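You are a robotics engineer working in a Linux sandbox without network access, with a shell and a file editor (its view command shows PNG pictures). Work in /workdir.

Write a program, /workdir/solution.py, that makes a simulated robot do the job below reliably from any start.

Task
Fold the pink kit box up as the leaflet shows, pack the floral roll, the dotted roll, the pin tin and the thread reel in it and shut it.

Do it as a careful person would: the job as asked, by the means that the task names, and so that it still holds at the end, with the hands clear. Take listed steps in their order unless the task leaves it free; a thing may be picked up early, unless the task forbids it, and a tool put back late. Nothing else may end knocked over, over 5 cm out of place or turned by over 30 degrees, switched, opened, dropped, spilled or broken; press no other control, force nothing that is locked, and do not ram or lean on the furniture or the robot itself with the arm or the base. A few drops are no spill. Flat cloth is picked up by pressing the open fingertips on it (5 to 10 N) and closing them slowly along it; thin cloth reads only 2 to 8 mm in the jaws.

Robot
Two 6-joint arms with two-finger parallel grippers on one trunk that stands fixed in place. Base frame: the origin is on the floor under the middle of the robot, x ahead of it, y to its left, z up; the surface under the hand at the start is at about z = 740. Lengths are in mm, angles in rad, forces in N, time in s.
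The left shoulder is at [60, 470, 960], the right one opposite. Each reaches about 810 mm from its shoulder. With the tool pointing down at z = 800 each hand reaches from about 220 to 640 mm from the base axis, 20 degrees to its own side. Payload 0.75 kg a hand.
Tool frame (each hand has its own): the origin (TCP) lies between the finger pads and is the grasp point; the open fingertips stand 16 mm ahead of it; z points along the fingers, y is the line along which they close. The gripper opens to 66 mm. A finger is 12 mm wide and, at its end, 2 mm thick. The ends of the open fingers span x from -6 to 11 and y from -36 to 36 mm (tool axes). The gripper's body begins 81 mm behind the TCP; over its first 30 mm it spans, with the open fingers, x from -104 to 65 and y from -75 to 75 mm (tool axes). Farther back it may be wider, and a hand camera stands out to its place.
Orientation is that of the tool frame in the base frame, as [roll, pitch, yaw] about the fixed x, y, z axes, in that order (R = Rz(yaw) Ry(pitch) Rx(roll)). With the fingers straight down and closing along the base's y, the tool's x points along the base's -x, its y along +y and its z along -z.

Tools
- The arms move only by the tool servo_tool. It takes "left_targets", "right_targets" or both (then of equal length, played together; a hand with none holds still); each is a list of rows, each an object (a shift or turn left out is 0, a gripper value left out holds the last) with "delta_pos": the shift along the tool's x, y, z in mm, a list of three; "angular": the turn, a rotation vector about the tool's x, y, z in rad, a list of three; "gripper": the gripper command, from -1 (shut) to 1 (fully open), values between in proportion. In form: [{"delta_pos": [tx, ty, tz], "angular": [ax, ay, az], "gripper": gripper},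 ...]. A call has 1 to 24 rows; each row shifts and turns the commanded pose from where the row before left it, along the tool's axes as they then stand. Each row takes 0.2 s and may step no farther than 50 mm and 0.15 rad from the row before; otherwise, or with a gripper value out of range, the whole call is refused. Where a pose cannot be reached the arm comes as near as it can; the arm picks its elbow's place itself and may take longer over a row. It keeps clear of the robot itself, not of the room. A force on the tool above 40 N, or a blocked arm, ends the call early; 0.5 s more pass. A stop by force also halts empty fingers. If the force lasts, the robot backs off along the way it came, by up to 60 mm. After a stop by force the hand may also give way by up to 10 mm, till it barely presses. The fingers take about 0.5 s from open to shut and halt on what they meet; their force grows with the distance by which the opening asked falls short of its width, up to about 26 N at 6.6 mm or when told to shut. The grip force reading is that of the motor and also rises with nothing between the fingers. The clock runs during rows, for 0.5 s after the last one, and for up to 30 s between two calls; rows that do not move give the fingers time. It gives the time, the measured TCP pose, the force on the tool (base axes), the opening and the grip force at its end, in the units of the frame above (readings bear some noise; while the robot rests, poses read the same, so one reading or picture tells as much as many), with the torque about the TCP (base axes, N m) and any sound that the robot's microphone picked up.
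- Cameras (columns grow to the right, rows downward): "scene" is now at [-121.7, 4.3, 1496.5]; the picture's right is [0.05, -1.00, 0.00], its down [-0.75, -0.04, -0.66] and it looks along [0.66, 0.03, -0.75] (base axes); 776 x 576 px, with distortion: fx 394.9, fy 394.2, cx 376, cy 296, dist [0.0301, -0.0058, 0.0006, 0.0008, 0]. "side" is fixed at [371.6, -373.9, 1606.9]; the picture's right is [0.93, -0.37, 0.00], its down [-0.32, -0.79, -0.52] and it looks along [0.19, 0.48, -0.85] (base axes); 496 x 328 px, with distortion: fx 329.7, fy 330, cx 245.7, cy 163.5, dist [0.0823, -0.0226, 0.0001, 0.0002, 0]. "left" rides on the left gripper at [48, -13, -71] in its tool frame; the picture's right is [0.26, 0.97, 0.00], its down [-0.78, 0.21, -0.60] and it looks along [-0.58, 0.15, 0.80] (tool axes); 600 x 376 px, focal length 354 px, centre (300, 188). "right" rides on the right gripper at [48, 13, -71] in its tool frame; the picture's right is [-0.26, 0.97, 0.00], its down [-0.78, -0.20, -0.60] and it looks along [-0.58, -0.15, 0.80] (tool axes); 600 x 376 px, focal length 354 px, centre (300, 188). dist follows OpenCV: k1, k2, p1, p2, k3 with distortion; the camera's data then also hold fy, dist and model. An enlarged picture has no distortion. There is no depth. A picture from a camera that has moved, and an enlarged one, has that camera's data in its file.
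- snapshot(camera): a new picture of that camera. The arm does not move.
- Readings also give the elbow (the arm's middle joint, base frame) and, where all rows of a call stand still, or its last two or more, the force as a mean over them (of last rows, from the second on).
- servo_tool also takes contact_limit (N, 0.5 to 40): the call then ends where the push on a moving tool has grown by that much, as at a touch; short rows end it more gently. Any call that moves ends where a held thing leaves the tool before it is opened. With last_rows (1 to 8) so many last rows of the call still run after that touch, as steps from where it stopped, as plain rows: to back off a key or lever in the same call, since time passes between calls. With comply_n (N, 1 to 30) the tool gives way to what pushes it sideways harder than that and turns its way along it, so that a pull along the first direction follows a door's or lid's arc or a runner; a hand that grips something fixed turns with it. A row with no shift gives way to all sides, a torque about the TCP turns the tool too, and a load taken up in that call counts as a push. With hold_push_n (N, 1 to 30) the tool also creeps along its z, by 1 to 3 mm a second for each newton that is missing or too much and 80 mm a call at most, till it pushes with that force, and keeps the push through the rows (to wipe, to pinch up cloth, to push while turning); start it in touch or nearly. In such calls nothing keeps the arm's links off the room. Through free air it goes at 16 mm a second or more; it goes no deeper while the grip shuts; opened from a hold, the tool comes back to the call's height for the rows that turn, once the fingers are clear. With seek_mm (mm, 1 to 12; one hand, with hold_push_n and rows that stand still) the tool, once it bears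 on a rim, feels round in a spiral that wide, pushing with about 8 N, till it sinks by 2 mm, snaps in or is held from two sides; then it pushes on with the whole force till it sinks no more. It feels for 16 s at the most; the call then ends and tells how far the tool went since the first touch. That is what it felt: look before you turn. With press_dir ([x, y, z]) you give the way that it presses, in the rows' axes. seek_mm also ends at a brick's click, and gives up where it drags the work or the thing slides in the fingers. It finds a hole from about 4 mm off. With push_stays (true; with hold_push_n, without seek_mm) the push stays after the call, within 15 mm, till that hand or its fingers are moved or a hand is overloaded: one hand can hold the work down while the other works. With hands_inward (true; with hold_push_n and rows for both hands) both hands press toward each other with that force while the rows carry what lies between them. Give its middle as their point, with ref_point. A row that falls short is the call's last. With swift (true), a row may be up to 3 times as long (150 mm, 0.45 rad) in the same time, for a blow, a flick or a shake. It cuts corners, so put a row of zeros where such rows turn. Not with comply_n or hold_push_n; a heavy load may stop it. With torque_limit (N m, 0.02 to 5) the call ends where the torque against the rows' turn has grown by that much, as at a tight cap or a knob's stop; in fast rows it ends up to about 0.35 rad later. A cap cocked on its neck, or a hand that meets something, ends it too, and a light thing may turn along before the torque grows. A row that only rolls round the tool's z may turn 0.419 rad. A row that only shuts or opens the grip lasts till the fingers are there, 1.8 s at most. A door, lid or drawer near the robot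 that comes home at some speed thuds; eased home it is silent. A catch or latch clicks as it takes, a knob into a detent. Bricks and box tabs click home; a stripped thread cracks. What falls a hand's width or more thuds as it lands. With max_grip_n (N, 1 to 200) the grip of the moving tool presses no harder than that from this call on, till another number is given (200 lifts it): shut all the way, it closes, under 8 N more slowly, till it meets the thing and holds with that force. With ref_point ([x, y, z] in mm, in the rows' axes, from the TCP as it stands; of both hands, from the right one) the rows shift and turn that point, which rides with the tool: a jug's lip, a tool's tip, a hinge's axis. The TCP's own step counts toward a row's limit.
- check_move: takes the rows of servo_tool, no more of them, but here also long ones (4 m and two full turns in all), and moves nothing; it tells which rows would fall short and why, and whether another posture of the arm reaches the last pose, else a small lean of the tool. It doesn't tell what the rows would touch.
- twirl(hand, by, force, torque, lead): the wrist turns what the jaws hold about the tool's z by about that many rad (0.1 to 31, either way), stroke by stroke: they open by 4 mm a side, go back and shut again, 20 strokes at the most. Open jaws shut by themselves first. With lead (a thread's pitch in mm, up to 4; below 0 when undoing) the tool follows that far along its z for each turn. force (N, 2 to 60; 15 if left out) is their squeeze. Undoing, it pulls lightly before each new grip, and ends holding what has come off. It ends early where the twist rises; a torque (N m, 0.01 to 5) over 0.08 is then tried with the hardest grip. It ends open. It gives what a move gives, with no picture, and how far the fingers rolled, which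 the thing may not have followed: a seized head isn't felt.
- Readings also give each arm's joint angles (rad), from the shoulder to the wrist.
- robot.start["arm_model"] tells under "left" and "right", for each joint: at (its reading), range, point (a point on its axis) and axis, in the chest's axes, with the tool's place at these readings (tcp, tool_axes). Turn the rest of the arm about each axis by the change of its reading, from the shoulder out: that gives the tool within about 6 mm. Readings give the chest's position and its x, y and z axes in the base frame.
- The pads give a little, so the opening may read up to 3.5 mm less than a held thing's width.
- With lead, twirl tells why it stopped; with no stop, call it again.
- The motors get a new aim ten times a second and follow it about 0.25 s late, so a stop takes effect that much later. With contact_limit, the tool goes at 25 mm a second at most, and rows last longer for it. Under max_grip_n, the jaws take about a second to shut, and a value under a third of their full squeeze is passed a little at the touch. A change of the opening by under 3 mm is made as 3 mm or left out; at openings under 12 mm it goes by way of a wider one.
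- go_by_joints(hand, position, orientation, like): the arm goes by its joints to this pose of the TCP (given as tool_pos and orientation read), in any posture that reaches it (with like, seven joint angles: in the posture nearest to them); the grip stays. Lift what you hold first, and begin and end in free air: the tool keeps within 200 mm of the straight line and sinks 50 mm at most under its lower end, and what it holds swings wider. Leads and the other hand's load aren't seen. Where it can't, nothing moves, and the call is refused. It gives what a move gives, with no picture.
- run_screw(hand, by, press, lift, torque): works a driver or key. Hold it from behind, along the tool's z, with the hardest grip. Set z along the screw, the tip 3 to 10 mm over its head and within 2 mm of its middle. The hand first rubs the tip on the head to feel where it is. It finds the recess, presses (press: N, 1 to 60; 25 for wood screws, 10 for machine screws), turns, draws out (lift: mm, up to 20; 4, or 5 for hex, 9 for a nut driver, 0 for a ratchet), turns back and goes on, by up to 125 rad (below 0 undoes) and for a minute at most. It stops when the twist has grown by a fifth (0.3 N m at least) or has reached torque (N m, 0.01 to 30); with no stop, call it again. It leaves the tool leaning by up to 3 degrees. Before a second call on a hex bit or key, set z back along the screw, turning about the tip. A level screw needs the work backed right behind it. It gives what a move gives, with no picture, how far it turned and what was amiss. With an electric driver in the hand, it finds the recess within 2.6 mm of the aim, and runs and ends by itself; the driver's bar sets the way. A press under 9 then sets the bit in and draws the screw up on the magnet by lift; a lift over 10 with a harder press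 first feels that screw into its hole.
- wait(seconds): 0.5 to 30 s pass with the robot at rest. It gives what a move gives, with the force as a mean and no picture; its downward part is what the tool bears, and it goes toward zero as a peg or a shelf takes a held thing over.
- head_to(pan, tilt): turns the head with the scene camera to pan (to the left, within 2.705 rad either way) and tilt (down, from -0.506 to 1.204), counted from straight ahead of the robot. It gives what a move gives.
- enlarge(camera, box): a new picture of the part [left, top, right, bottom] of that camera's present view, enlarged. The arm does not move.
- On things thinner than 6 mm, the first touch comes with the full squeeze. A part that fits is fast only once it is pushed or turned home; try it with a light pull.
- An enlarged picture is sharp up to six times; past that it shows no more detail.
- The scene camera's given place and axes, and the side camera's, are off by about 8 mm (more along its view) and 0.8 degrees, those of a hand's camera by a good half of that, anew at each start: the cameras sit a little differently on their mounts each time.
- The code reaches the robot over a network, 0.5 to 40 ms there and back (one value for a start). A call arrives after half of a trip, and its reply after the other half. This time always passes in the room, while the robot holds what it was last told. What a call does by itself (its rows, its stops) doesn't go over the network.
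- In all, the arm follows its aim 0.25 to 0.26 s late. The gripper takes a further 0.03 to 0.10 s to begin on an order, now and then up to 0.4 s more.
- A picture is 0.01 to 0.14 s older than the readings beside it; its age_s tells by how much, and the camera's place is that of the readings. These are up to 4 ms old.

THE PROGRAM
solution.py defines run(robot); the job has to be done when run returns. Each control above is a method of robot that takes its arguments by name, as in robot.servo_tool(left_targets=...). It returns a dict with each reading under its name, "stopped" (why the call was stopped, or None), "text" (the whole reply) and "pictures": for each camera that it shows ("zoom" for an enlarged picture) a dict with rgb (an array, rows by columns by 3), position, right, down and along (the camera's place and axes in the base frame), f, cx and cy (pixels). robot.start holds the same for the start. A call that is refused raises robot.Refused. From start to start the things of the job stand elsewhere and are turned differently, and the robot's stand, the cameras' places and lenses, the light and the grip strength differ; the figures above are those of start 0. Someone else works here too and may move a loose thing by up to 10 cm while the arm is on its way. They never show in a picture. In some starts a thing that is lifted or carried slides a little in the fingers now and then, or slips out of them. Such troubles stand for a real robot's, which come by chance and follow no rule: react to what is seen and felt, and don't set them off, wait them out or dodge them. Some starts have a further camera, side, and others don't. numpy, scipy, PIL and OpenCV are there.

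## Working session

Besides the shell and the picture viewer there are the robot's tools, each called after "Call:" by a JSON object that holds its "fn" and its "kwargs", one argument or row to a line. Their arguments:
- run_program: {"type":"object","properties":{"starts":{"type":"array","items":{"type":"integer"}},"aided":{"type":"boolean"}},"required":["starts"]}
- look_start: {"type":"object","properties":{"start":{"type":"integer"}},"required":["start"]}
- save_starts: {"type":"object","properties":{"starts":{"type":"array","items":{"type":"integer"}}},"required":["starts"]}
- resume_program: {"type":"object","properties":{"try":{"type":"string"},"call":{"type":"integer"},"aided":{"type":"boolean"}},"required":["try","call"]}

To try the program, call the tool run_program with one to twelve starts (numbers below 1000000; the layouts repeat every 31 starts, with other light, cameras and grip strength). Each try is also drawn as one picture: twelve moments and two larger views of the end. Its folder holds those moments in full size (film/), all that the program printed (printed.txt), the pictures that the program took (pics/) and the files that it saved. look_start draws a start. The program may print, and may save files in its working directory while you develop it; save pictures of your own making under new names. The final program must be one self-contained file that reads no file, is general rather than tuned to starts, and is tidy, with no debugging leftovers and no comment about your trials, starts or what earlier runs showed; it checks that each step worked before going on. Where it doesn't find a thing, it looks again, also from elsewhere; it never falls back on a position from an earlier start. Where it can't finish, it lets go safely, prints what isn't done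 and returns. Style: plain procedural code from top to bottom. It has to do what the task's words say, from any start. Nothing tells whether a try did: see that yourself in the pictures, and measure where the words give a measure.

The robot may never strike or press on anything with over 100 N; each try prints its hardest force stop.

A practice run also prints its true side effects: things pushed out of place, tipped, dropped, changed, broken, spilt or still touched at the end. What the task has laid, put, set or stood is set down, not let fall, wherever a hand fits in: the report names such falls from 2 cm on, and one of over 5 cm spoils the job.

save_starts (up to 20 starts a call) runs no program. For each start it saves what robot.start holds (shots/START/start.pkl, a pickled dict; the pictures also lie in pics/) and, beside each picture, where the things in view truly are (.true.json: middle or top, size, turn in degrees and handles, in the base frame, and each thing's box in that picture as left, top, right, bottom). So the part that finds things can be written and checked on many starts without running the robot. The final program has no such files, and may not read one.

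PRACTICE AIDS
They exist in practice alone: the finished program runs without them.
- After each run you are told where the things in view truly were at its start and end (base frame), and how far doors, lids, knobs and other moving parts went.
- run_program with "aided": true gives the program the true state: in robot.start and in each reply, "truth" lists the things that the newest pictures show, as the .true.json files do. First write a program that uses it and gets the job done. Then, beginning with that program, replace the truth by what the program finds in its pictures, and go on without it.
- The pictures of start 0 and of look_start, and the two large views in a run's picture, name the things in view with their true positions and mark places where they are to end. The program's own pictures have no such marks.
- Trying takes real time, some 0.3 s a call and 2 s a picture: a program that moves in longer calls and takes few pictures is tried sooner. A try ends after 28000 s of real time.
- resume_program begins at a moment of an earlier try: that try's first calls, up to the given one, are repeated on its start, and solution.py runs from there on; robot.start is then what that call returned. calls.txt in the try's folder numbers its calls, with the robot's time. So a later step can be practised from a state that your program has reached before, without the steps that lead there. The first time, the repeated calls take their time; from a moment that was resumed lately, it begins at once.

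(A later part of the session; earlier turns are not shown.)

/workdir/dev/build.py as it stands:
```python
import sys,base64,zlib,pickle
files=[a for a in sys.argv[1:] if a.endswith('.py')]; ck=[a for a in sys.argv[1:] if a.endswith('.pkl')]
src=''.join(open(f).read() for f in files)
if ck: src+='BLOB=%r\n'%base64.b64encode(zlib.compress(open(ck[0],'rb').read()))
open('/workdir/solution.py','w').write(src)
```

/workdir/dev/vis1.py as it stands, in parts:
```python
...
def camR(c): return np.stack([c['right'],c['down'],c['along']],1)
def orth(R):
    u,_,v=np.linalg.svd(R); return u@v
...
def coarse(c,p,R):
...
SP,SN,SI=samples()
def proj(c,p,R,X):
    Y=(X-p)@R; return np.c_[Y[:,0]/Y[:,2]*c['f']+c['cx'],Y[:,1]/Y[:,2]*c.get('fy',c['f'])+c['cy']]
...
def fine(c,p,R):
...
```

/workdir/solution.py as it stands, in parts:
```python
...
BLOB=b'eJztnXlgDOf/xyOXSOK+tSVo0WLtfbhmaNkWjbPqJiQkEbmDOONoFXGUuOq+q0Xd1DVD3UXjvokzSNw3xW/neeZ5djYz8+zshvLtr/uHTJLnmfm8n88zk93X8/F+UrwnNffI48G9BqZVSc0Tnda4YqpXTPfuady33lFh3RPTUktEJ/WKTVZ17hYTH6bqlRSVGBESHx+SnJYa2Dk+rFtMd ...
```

Call:
{"fn": "resume_program", "kwargs": {
  "try": "runs/007_start27",
  "call": 35,
  "aided": true
}}

```text
start 27: the program crashed; ended at 71 s after 24 calls; force stops 1, the hardest at 50 N; side effects: none; picture: runs/018_start27/film.png
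truly, at the start (base frame, mm): pink kit box middle [315.0, 170.0, 741.0], turned -102.0 degrees; floral roll middle [422.0, -86.0, 754.0], turned 93.0 degrees; pink kit box inside top [316.0, 169.0, 743.0], turned -102.0 degrees; dotted roll middle [441.0, -198.0, 754.0], turned 52.0 degrees; pin tin middle [305.0, -154.0, 750.0], turned -84.0 degrees; thread reel middle [305.0, -61.0, 757.0], turned 176.0 degrees; pink kit box right back ear middle [385.0, 28.0, 741.0], turned to 0.0 degrees (shut 90.0, open 0.0); pink kit box right side middle [289.0, 48.0, 741.0], turned to 0.0 degrees (shut 90.0, open 0.0); pink kit box back wall middle [412.0, 149.0, 741.0], turned to -0.0 degrees (shut 90.0, open 0.0); pink kit box front wall middle [218.0, 191.0, 741.0], turned to -0.0 degrees (shut 90.0, open 0.0); pink kit box right lid wing middle [483.0, 17.0, 741.0], turned to 0.0 degrees (shut 90.0, open 0.0); pink kit box wall top middle [192.0, 196.0, 741.0], turned to -0.0 degrees (shut 90.0, open 0.0); pink kit box left side middle [341.0, 291.0, 741.0], turned to 0.0 degrees (shut 90.0, open 0.0); pink kit box right front ear middle [189.0, 70.0, 741.0], turned to -0.0 degrees (shut 90.0, open 0.0); pink kit box inner wall middle [168.0, 201.0, 741.0], turned to -0.0 degrees (shut 90.0, open 0.0); pink kit box left back ear middle [437.0, 270.0, 741.0], turned to 0.0 degrees (shut 90.0, open 0.0)
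truly, at the end (base frame, mm): pink kit box middle [318.0, 168.0, 742.0], turned -100.0 degrees; floral roll middle [422.0, -86.0, 754.0], turned 93.0 degrees; pink kit box inside top [319.0, 168.0, 743.0], turned -100.0 degrees; dotted roll middle [441.0, -198.0, 754.0], turned 52.0 degrees; pin tin middle [305.0, -154.0, 750.0], turned -84.0 degrees; thread reel middle [305.0, -61.0, 757.0], turned 176.0 degrees; pink kit box right side middle [296.0, 46.0, 742.0], turned to 0.0 degrees (shut 90.0, open 0.0); pink kit box right front ear middle [196.0, 64.0, 742.0], turned to 0.0 degrees (shut 90.0, open 0.0); pink kit box right back ear middle [393.0, 29.0, 742.0], turned to 0.0 degrees (shut 90.0, open 0.0); pink kit box front wall middle [220.0, 185.0, 742.0], turned to 0.0 degrees (shut 90.0, open 0.0); pink kit box back wall middle [415.0, 151.0, 741.0], turned to -0.0 degrees (shut 90.0, open 0.0); pink kit box wall top middle [194.0, 190.0, 742.0], turned to -0.0 degrees (shut 90.0, open 0.0); pink kit box inner wall middle [170.0, 194.0, 742.0], turned to -0.0 degrees (shut 90.0, open 0.0); pink kit box left side middle [339.0, 290.0, 746.0], turned to 11.5 degrees (shut 90.0, open 0.0); pink kit box right lid wing middle [491.0, 21.0, 742.0], turned to 0.0 degrees (shut 90.0, open 0.0); pink kit box lid middle [508.0, 134.0, 741.0], turned to 0.0 degrees (shut 90.0, open 0.0)
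truly, parts that move: pink kit box right back ear turns from 90 (shut) to 0 (open) degrees: 0 at the start, 0 to 0 on the way, 0 at the end; pink kit box right side turns from 90 (shut) to 0 (open) degrees: 0 at the start, 0 to 0 on the way, 0 at the end; pink kit box back wall turns from 90 (shut) to 0 (open) degrees: -0 at the start, -0 to -0 on the way, -0 at the end; pink kit box front wall turns from 90 (shut) to 0 (open) degrees: -0 at the start, -0 to -0 on the way, 0 at the end; pink kit box right lid wing turns from 90 (shut) to 0 (open) degrees: 0 at the start, 0 to 0 on the way, 0 at the end; pink kit box wall top turns from 90 (shut) to 0 (open) degrees: -0 at the start, -0 to -0 on the way, -0 at the end; pink kit box left side turns from 90 (shut) to 0 (open) degrees: 0 at the start, 0 to 27.1 on the way, 11.5 at the end; pink kit box right front ear turns from 90 (shut) to 0 (open) degrees: -0 at the start, -0 to -0 on the way, 0 at the end
STOP stopped in row 2 (left hand): the force on the tool passed its limit at 50 N (the readings are from after the stop); the commanded pose is now the measured one
N 11 up 0.7 psi 15 rho 0 lat 0 15:54.7/9.5  Lside=13 20:54.5/9.2  Lside=18 25:54.1/9.1  Lside=22 30:53.6/10.1  Lside=27 40:38.4/0.0  Lside=12 SLIP [318.0, 168.0, 742.0] -100.0 t0 Lside=12
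Traceback (most recent call last):
  File "solution.py", line 274, in run
    lift(h,(101.5,0),(1,0),45.7,11,20,(15,20,25,30,40,50),d=10,up=.7,psi=-15)
    ~~~~^^^^^^^^^^^^^^^^^^^^^^^^^^^^^^^^^^^^^^^^^^^^^^^^^^^^^^^^^^^^^^^^^^^^^
  File "solution.py", line 257, in lift
    play({h:[way(t0,w,-d,5),way(t0,w,-d,2.5),way(t0,w,-d,2.5,P/2),way(t0,w,-d,2.5,P)]},still=1)
    ~~~~^^^^^^^^^^^^^^^^^^^^^^^^^^^^^^^^^^^^^^^^^^^^^^^^^^^^^^^^^^^^^^^^^^^^^^^^^^^^^^^^^^^^^^^
  File "solution.py", line 89, in play
    r=call('servo_tool',**{h+'_targets':rows[h][i:i+24] for h in rows},**k)
  File "solution.py", line 66, in call
    S.n+=1; r=getattr(S.robot,name)(**k)
              ~~~~~~~~~~~~~~~~~~~~~^^^^^
Refused: row 1 steps farther than a row can; nothing moved
```

```bash
cd /workdir/dev
cat > k_core.py <<'E'
import cv2
import numpy as np
from types import SimpleNamespace
from scipy import ndimage as ndi
from scipy.optimize import least_squares
from scipy.spatial.transform import Rotation as Rot

rad, deg = np.radians, np.degrees
S = SimpleNamespace()


class Unfinished(Exception):
    """A step of the job could not be done."""


# ---------------------------------------------------------------- geometry

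UP = np.array([0., 0., 1.])


def rotv(w):
    return cv2.Rodrigues(np.asarray(w, float))[0]


def logv(R):
    return Rot.from_matrix(R).as_rotvec()


def ry(a):
    c, s = np.cos(a), np.sin(a)
    return np.array([[c, 0, s], [0, 1, 0], [-s, 0, c]])


def rz(a):
    c, s = np.cos(a), np.sin(a)
    return np.array([[c, -s, 0], [s, c, 0], [0, 0, 1]])


def wrap(a):
    return (a + np.pi) % (2 * np.pi) - np.pi


def unit(v):
    return np.asarray(v, float) / np.linalg.norm(v)


def down(yaw, tilt=0., toward=0.):
    """Fingers down, closing along the azimuth yaw + 90, then tipped toward an azimuth (degrees)."""
    a = rad(toward)
    return rotv(rad(tilt) * np.array([np.sin(a), -np.cos(a), 0])) @ rz(rad(yaw)) @ np.diag([-1., 1, -1])


# ---------------------------------------------------------------- arm model

HANDS = ('left', 'right')
SIGN = {'left': 1, 'right': -1}
UPPER, FORE, HAND, CRANK = 305.94, 300.0, 199.8, 0.1974
LIMITS = np.array([[-3.05, 3.05], [-1.81, 1.22], [0.035, 3.10], [-3.05, 3.05], [-1.83, 2.19], [-3.05, 3.05]])
GAIN = np.array([50, 265, 227, 10.4, 37, 10.4])     # joint stiffness, N m / rad
TIP_X, TIP_Z = 3.2, 16.                             # middle of a fingertip in the tool frame
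NO_FORCE = np.zeros(6)


def shoulder(h):
    return np.array([60., 470. * SIGN[h], 960.])


def chain(h, q):
    """Tool position and rotation, Jacobian, elbow and wrist for the joint angles q."""
    A = rz(q[0])
    F = A @ ry(q[1] + q[2])
    G = F @ rz(q[3])
    R = G @ ry(q[4]) @ rz(q[5])
    s = shoulder(h)
    e = s + UPPER * (A @ ry(q[1] + CRANK))[:, 2]
    w = e + FORE * F[:, 2]
    p = w + HAND * R[:, 2]
    axes = np.array([UP, A[:, 1], A[:, 1], F[:, 2], G[:, 1], R[:, 2]])
    return p, R, np.c_[np.cross(axes, p - np.array([s, s, e, w, w, w])), axes].T, e, w


def fk(h, q):
    F = rz(q[0]) @ ry(q[1] + q[2])
    R = F @ rz(q[3]) @ ry(q[4]) @ rz(q[5])
    return shoulder(h) + UPPER * (rz(q[0]) @ ry(q[1] + CRANK))[:, 2] + FORE * F[:, 2] + HAND * R[:, 2], R


def ik(h, p, R, seed=None):
    """Joint angles for a pose: nearest to the seed, or with the wrist unwound."""
    d = p - HAND * R[:, 2] - shoulder(h)
    azimuth = np.arctan2(d[1], d[0])
    bend = np.arccos(np.clip((d @ d - UPPER ** 2 - FORE ** 2) / (2 * UPPER * FORE), -1, 0.995))
    lift = np.arctan2(np.hypot(d[0], d[1]), d[2]) - np.arctan2(FORE * np.sin(bend), UPPER + FORE * np.cos(bend))
    M = (rz(azimuth) @ ry(lift + bend)).T @ R
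    w = np.array([np.arctan2(M[1, 2], M[0, 2]), np.arccos(np.clip(M[2, 2], -1, 1)), np.arctan2(M[2, 1], -M[2, 0])])
    if seed is not None:
        both = [seed[3:] + wrap(x - seed[3:]) for x in (w, w * [1, -1, 1] + [np.pi, 0, np.pi])]
        w = min(both, key=lambda x: np.abs(x - seed[3:]).sum())
    return np.r_[azimuth, lift - CRANK, bend + CRANK, w]


def strain(h, poses):
    """How awkward a run of poses is for an arm; over 10 where it cannot follow."""
    q, worst = None, 0.
    for p, R in (w[:2] for w in poses):
        q = ik(h, p, R, q)
        reach = np.linalg.norm(p - HAND * R[:, 2] - shoulder(h))
        beyond = max(np.max(LIMITS[:, 0] + .08 - q), np.max(q - LIMITS[:, 1] + .08), (reach - 597) / 100, .12 - q[4])
        worst = max(worst, 10 + beyond if beyond > 0 else abs(q[5]))
    return worst


def joints(h, r=None):
    r = r or S.r
    s = -SIGN[h]
    q = np.array(r[h + '_joint angles'])[[0, 1, 3, 4, 5, 6]] * [s, 1, 1, s, 1, s]
    p, _, J, _, _ = chain(h, q)
    return q + np.linalg.pinv(J[:3]) @ (r[h + '_tool_pos'] - p)


def pose(h):
    """Where the tool is."""
    return fk(h, joints(h) + S.offset[h])


def aimed(h):
    """Where the tool was last meant to be."""
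    return fk(h, S.aim[h] + S.offset[h])


def opening(h):
    return S.r[h + '_opening']


def lead(h, q, way, wrench):
    """How far the command must run ahead of soft joints, for friction, sag and a wanted wrench."""
    p, R, J, e, w = chain(h, q)
    s = shoulder(h)
    pivots, sag = np.array([s, s, e, w, w, w]), np.zeros(6)
    for last, mass, at in ((1, .8, s + (e - s) * .65), (3, .9, (e + w) / 2), (5, .75, p + R @ [-15, 0, -115])):
        sag[:last + 1] += np.sum(J[3:].T * np.cross(at - pivots, [0, 0, -9.81e-3 * mass]), 1)[:last + 1]
    torque = J.T @ wrench / 1000
    way = np.where(way == 0, np.clip(torque / [.2, .5, .5, .1, .1, .1], -1, 1), way)
    friction = way * ([5, 4, 7.5, 2.5, 1.8, 4.3] + abs(sag) * [0, 1.15, .2, 0, 0, 0])
    return (friction - sag * [0, 2.6, 3.4, 10, 12, 0] + [0, 0, 0, 0, 2, 0]) / 1000 + torque / GAIN


# ---------------------------------------------------------------- motion

def call(name, **arguments):
    reply = getattr(S.robot, name)(**arguments)
    S.calls += 1
    if 'left_tool_pos' in reply:
        S.r = reply
    return reply


def take_over(h):
    """Start planning from where the arm is, as its command stands there after a stop."""
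    S.cmd[h], S.aim[h] = joints(h), joints(h)
    S.way[h], S.wrench[h], S.trim[h] = np.zeros(6), NO_FORCE, np.zeros(3)


def align_command(h):
    """Make the arm's own commanded pose the one that is kept track of here."""
    take_over(h)
    S.cmd[h] = S.aim[h] + lead(h, S.aim[h], S.way[h], NO_FORCE)
    p, R = fk(h, S.cmd[h])
    call('go_by_joints', hand=h, position=p.tolist(), orientation=Rot.from_matrix(R).as_euler('xyz').tolist(),
         like=list(S.r[h + '_joint angles']))


def step(p, R, wrench=NO_FORCE, width=None):
    """One row of a path: a tool pose, the wrench that the tool is to exert there, and the jaws' opening."""
    return np.asarray(p, float), R, wrench, width


def command(h, row):
    p, R, wrench, _ = row
    q = ik(h, p, R, S.aim[h] + S.offset[h]) - S.offset[h]
    change = q - S.aim[h]
    if abs(change).max() < 2e-4 and not np.allclose(wrench, S.wrench[h]):
        S.way[h] = np.zeros(6)
    S.way[h] = np.where(abs(change) > 2e-4, np.sign(change), S.way[h])
    S.aim[h], S.wrench[h] = q, wrench
    q = ik(h, p + S.trim[h], R, q + S.offset[h]) - S.offset[h]
    return q + lead(h, q, S.way[h], wrench)


def play(paths, still=0, **options):
    """Run a path for one hand or both, a row for each step; False if a stop cut it short."""
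    rows = {h: [] for h in paths}
    for i in range(max(map(len, paths.values())) + still):
        wanted = {h: path[min(i, len(path) - 1)] for h, path in paths.items()}
        ends = {h: (fk(h, S.cmd[h]), command(h, wanted[h])) for h in paths}
        moves = {}
        for h, ((p0, R0), q) in ends.items():
            p1, R1 = fk(h, q)
            moves[h], S.cmd[h] = (R0.T @ (p1 - p0), logv(R0.T @ R1)), q
        parts = int(max(max(np.linalg.norm(d) / 49, np.linalg.norm(w) / .147) for d, w in moves.values())) + 1
        for h, (d, w) in moves.items():
            for k in range(parts):
                rows[h].append({'delta_pos': (rotv(-w * k / parts) @ d / parts).tolist(), 'angular': (w / parts).tolist()})
            if wanted[h][3] is not None:
                rows[h][-parts]['gripper'] = float(np.clip(wanted[h][3] / 33 - 1, -1, 1))
    for i in range(0, max(map(len, rows.values())), 24):
        if call('servo_tool', **{h + '_targets': rows[h][i:i + 24] for h in rows}, **options)['stopped']:
            debug('STOP', S.r['stopped'])
            for h in rows:
                take_over(h)
            return False
    return True


def line(a, b, pace=35., wrench=NO_FORCE, width=None):
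    w = logv(a[1].T @ b[1])
    n = int(max(np.linalg.norm(b[0] - a[0]) / pace, np.linalg.norm(w) / .12)) + 1
    return [step(a[0] + (b[0] - a[0]) * t, a[1] @ rotv(w * t), wrench, width) for t in np.arange(1, n + 1) / n]


def go(h, p, R=None, pace=35., still=0, width=None, wrench=NO_FORCE, **options):
    here = aimed(h)
    return play({h: line(here, (np.asarray(p, float), here[1] if R is None else R), pace, wrench, width)}, still, **options)


def jaws(h, width, still=2, **options):
    return play({h: [step(*aimed(h), S.wrench[h], width)]}, still, **options)


def route(h, p, R, height, width=None):
    """A path up to a free height, across with the wrist unwinding, and down to the pose."""
    here = aimed(h)
    a, b = np.r_[here[0][:2], max(height, here[0][2])], np.r_[p[:2], max(height, p[2])]
    qa, qb = ik(h, a, here[1], S.aim[h] + S.offset[h]), ik(h, b, R)
    n = int(max(np.linalg.norm(b - a) / 42, np.linalg.norm((qb - qa)[3:]) / .135)) + 1
    across = [step(a + (b - a) * t, fk(h, qa + (qb - qa) * t)[1], width=width) for t in np.arange(1, n + 1) / n]
    return line(here, (a, here[1])) + across + line((b, R), (p, R), 30)


def travel(h, p, R, height=850., width=None, still=0):
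    S.trim[h] = np.zeros(3)
    return play({h: route(h, np.asarray(p, float), R, height, width)}, still)


def trim(h):
    """Take up what the tool lacks of its aim in free air."""
    S.trim[h] = S.trim[h] + np.clip(aimed(h)[0] - pose(h)[0], -6, 6)


def push(R, tip, force):
    """The wrench about the tool's origin of a force exerted at a point of the tool."""
    return np.r_[force, np.cross(R @ tip, force)]


def begin(robot):
    S.robot, S.r, S.calls = robot, robot.start, 0
    S.offset = {h: np.zeros(6) for h in HANDS}
    S.mount = {h: np.zeros(6) for h in HANDS}
    S.cmd, S.aim, S.way, S.wrench, S.trim = {}, {}, {}, {}, {}
    for h in HANDS:
        align_command(h)


E
cat > k_dbg.py <<'E'
import pickle
np.set_printoptions(precision=1,suppress=True,linewidth=180)
def debug(*a): print(*a)
def checkpoint(name):
    d={k:v for k,v in vars(S).items() if k not in('robot','r')}
    pickle.dump(d,open(f'ck_{name}.pkl','wb')); print('checkpoint',name,'call',S.calls)
def restore(robot):
    import base64,zlib
    vars(S).update(pickle.loads(zlib.decompress(base64.b64decode(BLOB)))); S.robot=robot; S.r=robot.start
def tdict(r): return {t['name'].replace('pink kit box ',''):t for t in r.get('truth') or []}
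def truth(r):
    T=tdict(r); b=T.get('pink kit box')
    return (f"box {b['centre']} {b['yaw']} t{b['tilt']} " if b else '')+' '.join(f"{k.replace('left ','L').replace('right ','R')}={t['now']:.0f}" for k,t in T.items() if abs(t.get('now',0))>0.9)
E
cat > x_old.py <<'E'
TOP=743.
def reading(h,r): return np.array(r[h+'_tool_pos'],float),Rot.from_euler('xyz',r[h+'_orientation']).as_matrix()
def cam_true(h,r,c,off,mount):
    p,R=reading(h,r); q=joints(h,r); p1,R1=fk(h,q+off)
    return p1+R1@(R.T@(c['position']-p)+mount[:3]),R1@rotv(mount[3:])@R.T@orth(camR(c))
def in_box(p,R,box):
    B=rz(box[2]); return B.T@(p-[box[0],box[1],TOP]),B.T@R
def view_fit(c,p,R):
    o=coarse(c,p,R)
    if o is None or o[2]<0.8: return None
    f=fine(c,o[0],o[1])
    if f is None: return None
    p,R,sg,(idx,q,n),r=f
    def res(x): return np.sum((proj(c,p+x[:3],rotv(x[3:])@R,SP[idx])-q)*n,1)
    r=res(np.zeros(6)); J=np.stack([(res(np.eye(6)[i]*e)-r)/e for i,e in enumerate([.01]*3+[1e-5]*3)],1)
    w=1/(1+(r/.7)**2); C=np.linalg.inv(J.T@(J*w[:,None])+np.eye(6)*1e-6)+np.diag([.3**2]*3+[.001**2]*3)
    return p,R,np.linalg.cholesky(np.linalg.inv(C)).T
def solve_cal():
    def unpack(x): return {'left':(x[0:6],x[6:12]),'right':(x[12:18],x[18:24])},x[24:27]
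    sig=np.r_[([.02]*6+[4]*3+[.008]*3)*2,50,50,.2]; x0=np.r_[np.zeros(24),S.box]
    def res(y):
        x=x0+y*sig; a,box=unpack(x); out=[y]
        for h,r,c,(p,R,L) in S.views:
            p1,R1=in_box(*cam_true(h,r,c,*a[h]),box); out.append(L@np.r_[p1-p,logv(R1@R.T)])
        return np.concatenate(out)
    s=least_squares(res,np.zeros(27),loss='soft_l1',f_scale=2); a,S.box=unpack(x0+s.x*sig)
    for h in HANDS: S.offset[h],S.mount[h]=a[h]
    return np.linalg.norm(s.fun[27:].reshape(-1,6),axis=1)
def calibrate(h,n=7):
    rng=np.random.default_rng(3); s=SIGN[h]
    for yaw in np.linspace(-110,70,n)*s:
        for k in range(2000):
            R=down(yaw+rng.uniform(-15,15),rng.uniform(0,40),rng.uniform(0,360))
            tgt=np.r_[S.box[:2],TOP]+rz(S.box[2])@[rng.uniform(-60,60),rng.uniform(-80,150),0]
            al=R@np.array([-0.45,0.15*s,0.88]); p=tgt-al*rng.uniform(200,280+k/10)-R@np.array([48,-13*s,-71])
            if p[2]>830 and 300<p[0]<540 and p[1]*s>-120 and al[2]<-.6 and strain(h,[(p,R)])<10 and (p-130*R[:,2])[0]>290: break
        else: continue
        travel(h,p,R,still=3); r=S.r; c=call('snapshot',camera=h)['pictures'][h]
        f=view_fit(c,*in_box(*cam_true(h,r,c,S.offset[h],S.mount[h]),S.box))
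        if f: S.views.append((h,{k:v for k,v in r.items() if k!='pictures'},{k:v for k,v in c.items() if k!='rgb'},f))
def W(u,v,z=0): return np.r_[S.box[:2],740.]+rz(S.box[2])@[u,v,z]
def B(X): return rz(S.box[2]).T@(X-np.r_[S.box[:2],740.])
def D(u,v,z=0): return rz(S.box[2])@[u,v,z]
def zoom(X,half=60):
    c=S.scene; Y=(X-c['position'])@camR(c); u=Y[0]/Y[2]*c['f']+c['cx']; v=Y[1]/Y[2]*c['f']+c['cy']; a=half/Y[2]*c['f']
    return call('enlarge',camera='scene',box=[int(max(0,u-a*1.35)),int(max(0,v-a)),int(u+a*1.35),int(v+a)])
PIV={'left side':(-101.5,0),'right side':(101.5,0),'front wall':(0,-76.5),'back wall':(0,76.5)}
def true_box(r):
    T=tdict(r); b=T['pink kit box']; c=np.array(b['centre'][:2]); A=[(0,0)]; P=[c]
    for k,v in PIV.items():
        if k in T: A.append(v); P.append(T[k]['pivot'][:2])
    if abs(T.get('back wall',{}).get('now',9))<1 and 'lid' in T: A.append((0,121.4)); P.append(T['lid']['pivot'][:2])
    A=np.array(A,float); P=np.array(P,float)
    s=least_squares(lambda x:np.r_[(A@rz(x[2])[:2,:2].T+x[:2]-P).ravel(),(x[2]-rad(b['yaw']))*57],np.r_[c,rad(b['yaw'])])
    return s.x
def relook(tag='',half=200,at=(0,50,20)):
    r=zoom(W(*at),half); S.box=true_box(r)+S.dbox; print(tag,truth(r))
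    S.ang.update({k:t['now'] for k,t in tdict(r).items() if 'now' in t}); return r
E
cat > e14.py <<'E'
def run(robot):
    begin(robot); S.views=[]; S.ang={}
    S.scene={k:v for k,v in robot.start['pictures']['scene'].items() if k!='rgb'}
    S.box=true_box(robot.start); b0=S.box.copy()
    travel('right',[330,-330,950],down(0)); calibrate('left',9); travel('left',[330,450,950],down(0)); calibrate('right',8)
    print(solve_cal(),S.box[:2],deg(S.box[2])); S.dbox=S.box-b0
    np.set_printoptions(precision=2)
    for h in HANDS: print(deg(S.offset[h]),S.mount[h][:3],deg(S.mount[h][3:]))
    travel('right',[330,-330,950],down(0)); checkpoint('cal')
E
python3 build.py k_core.py k_dbg.py vis1.py x_old.py e14.py
```

```text
(no output)
```

Call:
{"fn": "run_program", "kwargs": {
  "starts": [23],
  "aided": true
}}

```text
start 23: the program ran to its end; ended at 70 s after 39 calls; force stops 0; side effects: none; picture: runs/019_start23/film.png
truly, at the start (base frame, mm): pink kit box middle [433.0, 218.0, 741.0], turned -5.0 degrees; floral roll middle [382.0, -68.0, 754.0], turned -16.0 degrees; pink kit box inside top [433.0, 220.0, 743.0], turned -5.0 degrees; dotted roll middle [484.0, -190.0, 754.0], turned 75.0 degrees; pin tin middle [279.0, -169.0, 750.0], turned -100.0 degrees; thread reel middle [299.0, -107.0, 757.0], turned 174.0 degrees; pink kit box left front ear middle [301.0, 127.0, 741.0], turned to -0.0 degrees (shut 90.0, open 0.0); pink kit box inner wall middle [421.0, 68.0, 741.0], turned to 0.0 degrees (shut 90.0, open 0.0); pink kit box left side middle [309.0, 228.0, 741.0], turned to 0.0 degrees (shut 90.0, open 0.0); pink kit box wall top middle [423.0, 94.0, 741.0], turned to -0.0 degrees (shut 90.0, open 0.0); pink kit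 box front wall middle [425.0, 119.0, 741.0], turned to -0.0 degrees (shut 90.0, open 0.0); pink kit box left back ear middle [317.0, 327.0, 741.0], turned to 0.0 degrees (shut 90.0, open 0.0); pink kit box right front ear middle [548.0, 107.0, 741.0], turned to -0.0 degrees (shut 90.0, open 0.0); pink kit box back wall middle [440.0, 317.0, 741.0], turned to -0.0 degrees (shut 90.0, open 0.0)
truly, at the end (base frame, mm): pink kit box middle [433.0, 218.0, 741.0], turned -5.0 degrees; floral roll middle [382.0, -68.0, 754.0], turned -16.0 degrees; pink kit box inside top [433.0, 220.0, 743.0], turned -5.0 degrees; dotted roll middle [484.0, -190.0, 754.0], turned 75.0 degrees; pin tin middle [279.0, -169.0, 750.0], turned -100.0 degrees; thread reel middle [299.0, -107.0, 757.0], turned 174.0 degrees; pink kit box left lid wing middle [334.0, 423.0, 741.0], turned to 0.0 degrees (shut 90.0, open 0.0); pink kit box left back ear middle [317.0, 327.0, 741.0], turned to 0.0 degrees (shut 90.0, open 0.0); pink kit box lid middle [448.0, 411.0, 741.0], turned to 0.0 degrees (shut 90.0, open 0.0); pink kit box lid flap middle [455.0, 500.0, 741.0], turned to 0.0 degrees (shut 90.0, open 0.0); pink kit box back wall middle [440.0, 317.0, 741.0], turned to -0.0 degrees (shut 90.0, open 0.0); pink kit box left side middle [309.0, 228.0, 741.0], turned to 0.0 degrees (shut 90.0, open 0.0); pink kit box right lid wing middle [562.0, 405.0, 741.0], turned to 0.0 degrees (shut 90.0, open 0.0); pink kit box right back ear middle [564.0, 307.0, 741.0], turned to 0.0 degrees (shut 90.0, open 0.0); pink kit box left front ear middle [301.0, 127.0, 741.0], turned to -0.0 degrees (shut 90.0, open 0.0); pink kit box right side middle [556.0, 209.0, 741.0], turned to 0.0 degrees (shut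 90.0, open 0.0)
truly, parts that move: pink kit box left front ear turns from 90 (shut) to 0 (open) degrees: -0 at the start, -0 to -0 on the way, -0 at the end; pink kit box inner wall turns from 90 (shut) to 0 (open) degrees: 0 at the start, 0 to 0 on the way, 0 at the end; pink kit box left side turns from 90 (shut) to 0 (open) degrees: 0 at the start, 0 to 0 on the way, 0 at the end; pink kit box wall top turns from 90 (shut) to 0 (open) degrees: -0 at the start, -0 to -0 on the way, -0 at the end; pink kit box front wall turns from 90 (shut) to 0 (open) degrees: -0 at the start, -0 to -0 on the way, -0 at the end; pink kit box left back ear turns from 90 (shut) to 0 (open) degrees: 0 at the start, 0 to 0 on the way, 0 at the end; pink kit box right front ear turns from 90 (shut) to 0 (open) degrees: -0 at the start, -0 to -0 on the way, -0 at the end; pink kit box back wall turns from 90 (shut) to 0 (open) degrees: -0 at the start, -0 to -0 on the way, -0 at the end
[3.  2.4 2.  2.8 3.2 2.6 1.4 4.3 2.6 1.8 2.  1.5 0.9 1.3 2.9 1.6] [438.3 218. ] -4.9081514889636715
[-0.42 -0.19  0.32  1.09 -2.32  3.69] [ 9.03 -2.88 -6.76] [-0.2   0.22  0.35]
[-1.45 -0.05 -0.41  3.47  0.09  0.18] [ 0.78 -0.85  5.34] [-0.12 -0.11  0.04]
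checkpoint cal call 39
```

```bash
cd /workdir; ls runs/019_start23/pics | grep png | tr '\n' ' '; python3 - <<'E'
import cv2,glob,numpy as np
fs=sorted(glob.glob('runs/019_start23/pics/0[0-9][0-9]_left.png'))[3:5]+sorted(glob.glob('runs/019_start23/pics/0[0-9][0-9]_right.png'))[3:5]
ims=[cv2.resize(np.clip(cv2.imread(f).astype('f4')*1.5,0,255).astype('uint8'),None,fx=1.3,fy=1.3) for f in fs]
cv2.imwrite('m.png',np.vstack([np.hstack(ims[:2]),np.hstack(ims[2:])]))
E
```

```text
000_left.png 000_right.png 000_scene.png 000_side.png 007_left.png 009_left.png 012_left.png 014_left.png 017_left.png 019_left.png 022_left.png 024_left.png 027_left.png 032_right.png 035_right.png 037_right.png 040_right.png 042_right.png 045_right.png 047_right.png 
```

View /workdir/m.png

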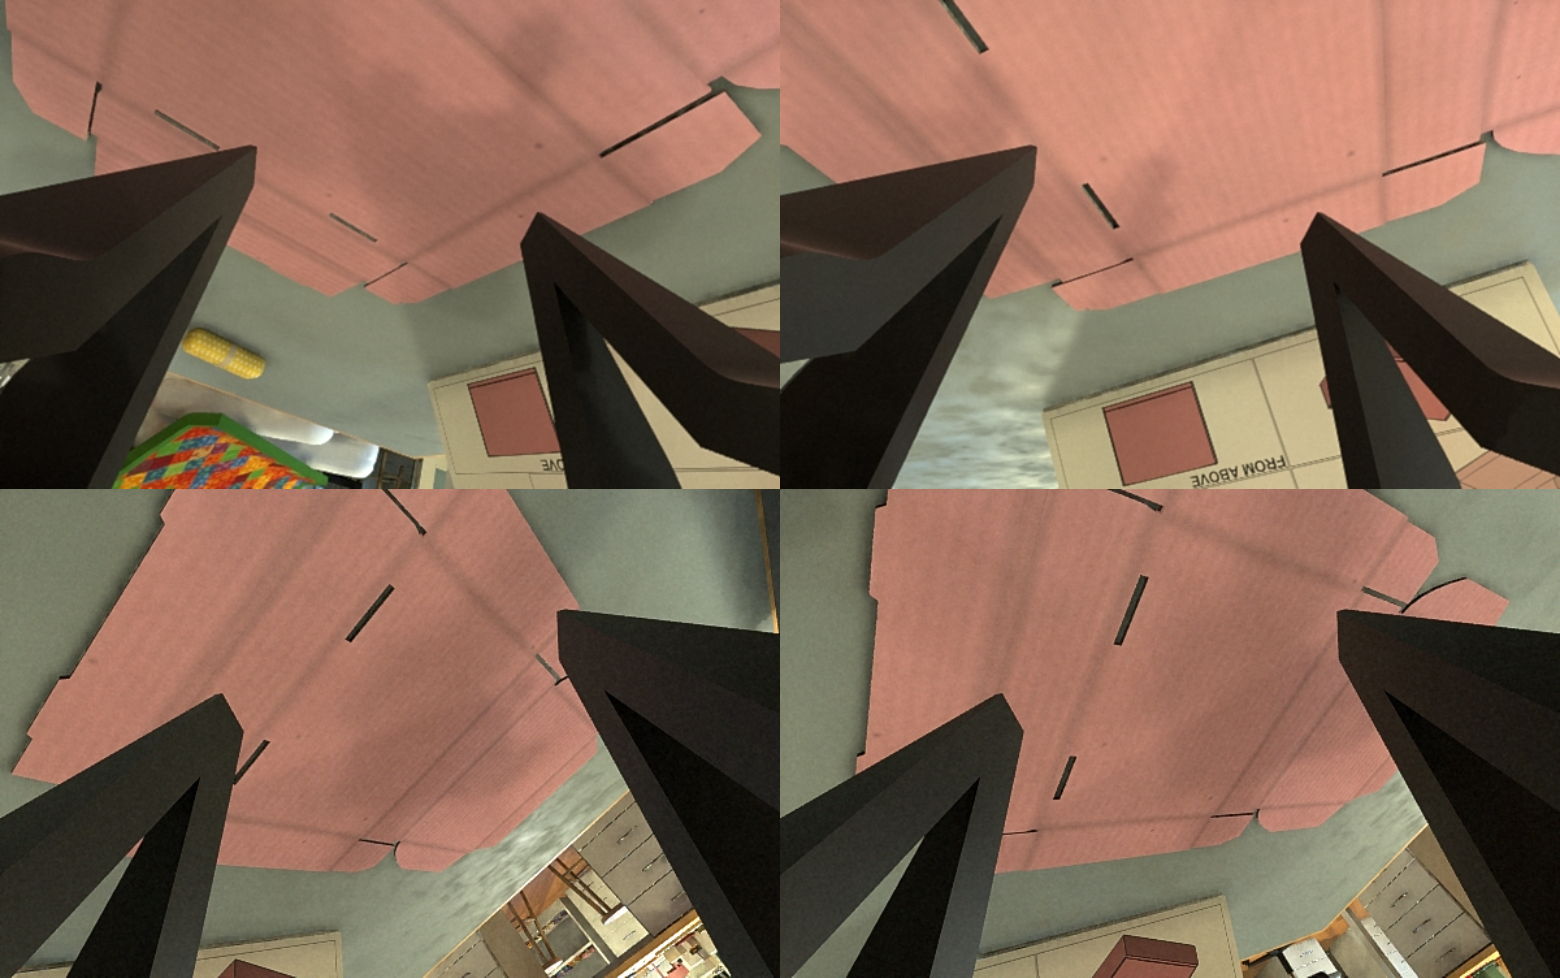

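```bash
cd /workdir/dev; cat > a7.py <<'E'
exec(open('k_core.py').read()); exec(open('k_dbg.py').read()); exec(open('vis1.py').read())
import glob,json
np.set_printoptions(precision=2)
def nominal(h,r,c):
    p=np.array(r[h+'_tool_pos']); R=Rot.from_euler('xyz',r[h+'_orientation']).as_matrix()
    return R.T@(c['position']-p),R.T@orth(camR(c))
N={h:[] for h in HANDS}; data=[]
for s in range(31):
    r=pickle.load(open(f'../shots/{s}/start.pkl','rb'))
    for h in HANDS: N[h].append(nominal(h,r,r['pictures'][h])); data.append((s,h,r['pictures'][h],r[h+'_opening']))
NOM={h:(np.mean([a for a,b in N[h]],0),orth(np.mean([b for a,b in N[h]],0))) for h in HANDS}
for h in HANDS: print(NOM[h][0],np.std([a for a,b in N[h]],0),repr(np.round(NOM[h][1],4).tolist()),deg(np.std([logv(b@NOM[h][1].T) for a,b in N[h]],0)))
print(sorted(set(round(c['f']) for s,h,c,w in data)),[k for k in data[0][2] if k!='rgb'],set(w for s,h,c,w in data))
def pts(m,w):
    xa,xc,t,s1,s2,s3=m; out=[]; k=np.linspace(2,28,14)[:,None]
    for s in (1,-1):
        y=s*(w/2+.5)
        out+= [np.array([xa,y+s*t,16])+k*[s1,s*s2,-1], np.array([xc,y,16])+np.linspace(.15,.85,8)[:,None]*[xa-xc,0,0], np.array([xc,y,16])+k*[-s3,0,-1]]
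    return np.vstack(out)
def field(g):
    g=cv2.GaussianBlur(g.astype('f4'),(0,0),.8); bg=np.percentile(g[:200,150:450],50); fg=np.median(np.r_[g[300:,:60].ravel(),g[300:,540:].ravel()])
    m=g<fg+.5*(bg-fg); m=np.pad(m,((0,1),(1,1)),constant_values=True); m[:60,[0,-1]]=False
    lab,n=ndi.label(m); m=ndi.binary_fill_holes(lab==lab[-1,5])[:-1,1:-1]
    return ndi.distance_transform_edt(~m)-ndi.distance_transform_edt(m)+np.where(m,.5,-.5)
def res(h,c,w,F,m,x):
    u=proj(c,NOM[h][0]+x[:3],rotv(x[3:])@NOM[h][1],pts(m,w)); return ndi.map_coordinates(F,[u[:,1],u[:,0]],order=1,mode='nearest')
sig=np.array([5]*3+[.008]*3); m=np.array([8.3,-1.8,2,.21,.36,.21]); Fs=[field(c['rgb'].max(2)) for s,h,c,w in data]; X=np.zeros((62,6))
for it in range(4):
    good=[]
    for i,(s,h,c,w) in enumerate(data):
        for sc in ((10,1) if it==0 else (1,)): o=least_squares(lambda y:np.r_[res(h,c,w,Fs[i],m,y*sig),y],X[i]/sig,loss='soft_l1',f_scale=sc,diff_step=None); X[i]=o.x*sig
        good.append(np.percentile(abs(o.fun[:-6]),85))
    good=np.array(good); I=np.nonzero(good<np.median(good)*1.3)[0]
    from scipy.sparse import lil_matrix
    n=72; Sp=lil_matrix((len(I)*(n+6),6+6*len(I)),dtype=int)
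    for j in range(len(I)): Sp[j*78:(j+1)*78,:6]=1; Sp[j*78:(j+1)*78,6+6*j:12+6*j]=1
    o=least_squares(lambda z:np.concatenate([np.r_[res(data[i][1],data[i][2],data[i][3],Fs[i],z[:6],z[6+6*j:12+6*j]*sig),z[6+6*j:12+6*j]] for j,i in enumerate(I)]),np.r_[m,(X[I]/sig).ravel()],jac_sparsity=Sp,loss='soft_l1',max_nfev=15,x_scale=np.r_[1,1,1,.05,.05,.05,np.ones(6*len(I))])
    m=o.x[:6]; X[I]=o.x[6:].reshape(-1,6)*sig; print(m,np.median(good),len(I),X[I].mean(0)*[1,1,1,57,57,57],X[I].std(0)*[1,1,1,57,57,57])
for i in (46,47,54,55,36,37): print(data[i][:2],good[i],X[i]*[1,1,1,57,57,57])
E
time python3 a7.py
```

```text
[ 48.36 -12.84 -70.93] [0.44 0.16 0.33] [[0.2562, -0.7757, -0.5767], [0.9666, 0.2057, 0.1527], [0.0002, -0.5966, 0.8025]] [0.07 0.06 0.06]
[ 46.91  13.49 -70.55] [0.54 0.19 0.73] [[-0.2558, -0.7759, -0.5767], [0.9667, -0.2052, -0.1527], [0.0001, -0.5966, 0.8025]] [0.07 0.05 0.06]
[354] ['position', 'right', 'down', 'along', 'f', 'cx', 'cy', 'age_s'] {65.9, 66.1, 66.0}
[ 6.52 -3.28  2.89  0.25  0.28  0.17] 0.8785767116881531 45 [ 0.1  -0.46 -1.27 -0.11 -0.03 -0.03] [3.69 3.59 4.43 1.47 0.37 0.8 ]
[ 6.43 -3.38  2.81  0.25  0.27  0.17] 0.5863046254157542 44 [-0.03 -0.82 -1.49 -0.22 -0.02 -0.04] [3.14 3.45 4.4  1.48 0.37 0.76]
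[ 6.3  -3.49  2.85  0.26  0.26  0.17] 0.584318982367857 43 [-0.01 -0.82 -1.69 -0.25 -0.02 -0.05] [3.03 3.49 4.27 1.49 0.39 0.76]
[ 6.3  -3.49  2.85  0.26  0.26  0.17] 0.5679476552299157 43 [-0.01 -0.82 -1.69 -0.25 -0.02 -0.05] [3.03 3.49 4.27 1.49 0.39 0.76]
(23, 'left') 0.516912875331475 [ 6.44  0.31 -8.3   1.52  0.75  0.86]
(23, 'right') 0.39384760766761817 [-1.05 -3.93  5.6  -1.49 -0.05 -0.57]
(27, 'left') 0.4863975223888162 [ 0.59  1.45 -5.52  1.65  0.15  0.88]
(27, 'right') 0.7436535988287497 [10.51 -0.05 -8.1  -2.14  0.72 -1.57]
(18, 'left') 7.391539117874691 [-7.31 -1.69 -4.21  0.06  0.91 -2.63]
(18, 'right') 0.549627667759428 [ 1.22 -5.1  -2.59 -1.28  0.1  -0.13]
real	0m14.097s
user	0m13.584s
sys	0m0.512s
```

```bash
cd /workdir/dev; python3 - <<'E'
s=open('a7.py').read()
s=s.replace("xa,xc,t,s1,s2,s3=m","xa,xc,t,s1,s2,s3,s4=m").replace("y=s*(w/2+.5)","y=s*(w/2)").replace("k*[-s3,0,-1]","k*[-s3,s*s4,-1]").replace("[8.3,-1.8,2,.21,.36,.21]","[6.3,-3.5,2.8,.25,.3,.17,0]")
s=s.replace("6+6*len(I)","7+6*len(I)").replace(",:6]=1",",:7]=1").replace("6+6*j:12+6*j","7+6*j:13+6*j").replace("z[:6]","z[:7]").replace(".05,.05,.05,",".05,.05,.05,.05,").replace("m=o.x[:6]; X[I]=o.x[6:]","m=o.x[:7]; X[I]=o.x[7:]")
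s=s.replace("data=[]\n","data=[]\n",1).replace("for h in HANDS: print(NOM","for h in HANDS: NOM[h]=(np.array([48,-13*SIGN[h],-71.]),NOM[h][1])\nfor h in []: print(NOM").replace("max_nfev=15","max_nfev=30")
s+='''
ims=[]
for i in (46,47,36,54):
    s,h,c,w=data[i]; im=np.clip(c['rgb'][...,::-1]*1.6,0,255).astype('uint8'); im=cv2.resize(im,None,fx=3,fy=3,interpolation=cv2.INTER_CUBIC)
    for u in proj(c,NOM[h][0]+X[i,:3],rotv(X[i,3:])@NOM[h][1],pts(m,w)): cv2.circle(im,(int(u[0]*3+1.5),int(u[1]*3+1.5)),2,(0,255,0),-1)
    ims.append(im[220:760,150:1650])
cv2.imwrite('../m.png',np.vstack(ims[:3]))
'''
open('a7.py','w').write(s)
E
time python3 a7.py
```

```text
[354] ['position', 'right', 'down', 'along', 'f', 'cx', 'cy', 'age_s'] {65.9, 66.1, 66.0}
[ 7.28 -2.19  3.22  0.26  0.26  0.24  0.04] 0.7020674303467398 44 [-0.05 -0.44  0.45 -0.13 -0.07 -0.03] [3.34 2.72 4.42 0.81 0.37 0.43]
[ 7.37 -2.26  2.63  0.25  0.28  0.26  0.05] 0.5716161063051974 45 [ 0.01 -0.34  0.23 -0.18 -0.06 -0.04] [3.64 2.36 4.48 0.64 0.34 0.36]
[ 7.29 -2.38  2.53  0.25  0.29  0.26  0.05] 0.5354104802533931 44 [ 0.01 -0.34  0.35 -0.19 -0.06 -0.05] [3.62 2.37 4.46 0.63 0.35 0.35]
[ 7.21 -2.45  2.56  0.25  0.29  0.27  0.05] 0.5516875580799391 46 [-0.14 -0.5   0.38 -0.21 -0.06 -0.06] [3.56 2.46 4.39 0.62 0.34 0.34]
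(23, 'left') 0.36023306011610146 [ 7.08 -1.92 -6.37  0.51  0.48  0.16]
(23, 'right') 0.34694682080149003 [-1.87 -1.84  7.68 -0.66 -0.21 -0.07]
(27, 'left') 0.45851874118011154 [ 1.07 -0.5  -3.74  0.68  0.08  0.28]
(27, 'right') 0.4818143834619207 [ 9.48  3.37 -5.69 -0.91  0.5  -0.67]
(18, 'left') 8.763810572120521 [-6.19 -2.62 -2.85 -0.41  0.57 -2.97]
(18, 'right') 0.49498522549484536 [ 0.34 -3.18 -0.76 -0.57  0.08  0.23]
real	0m21.014s
user	0m20.826s
sys	0m0.376s
```

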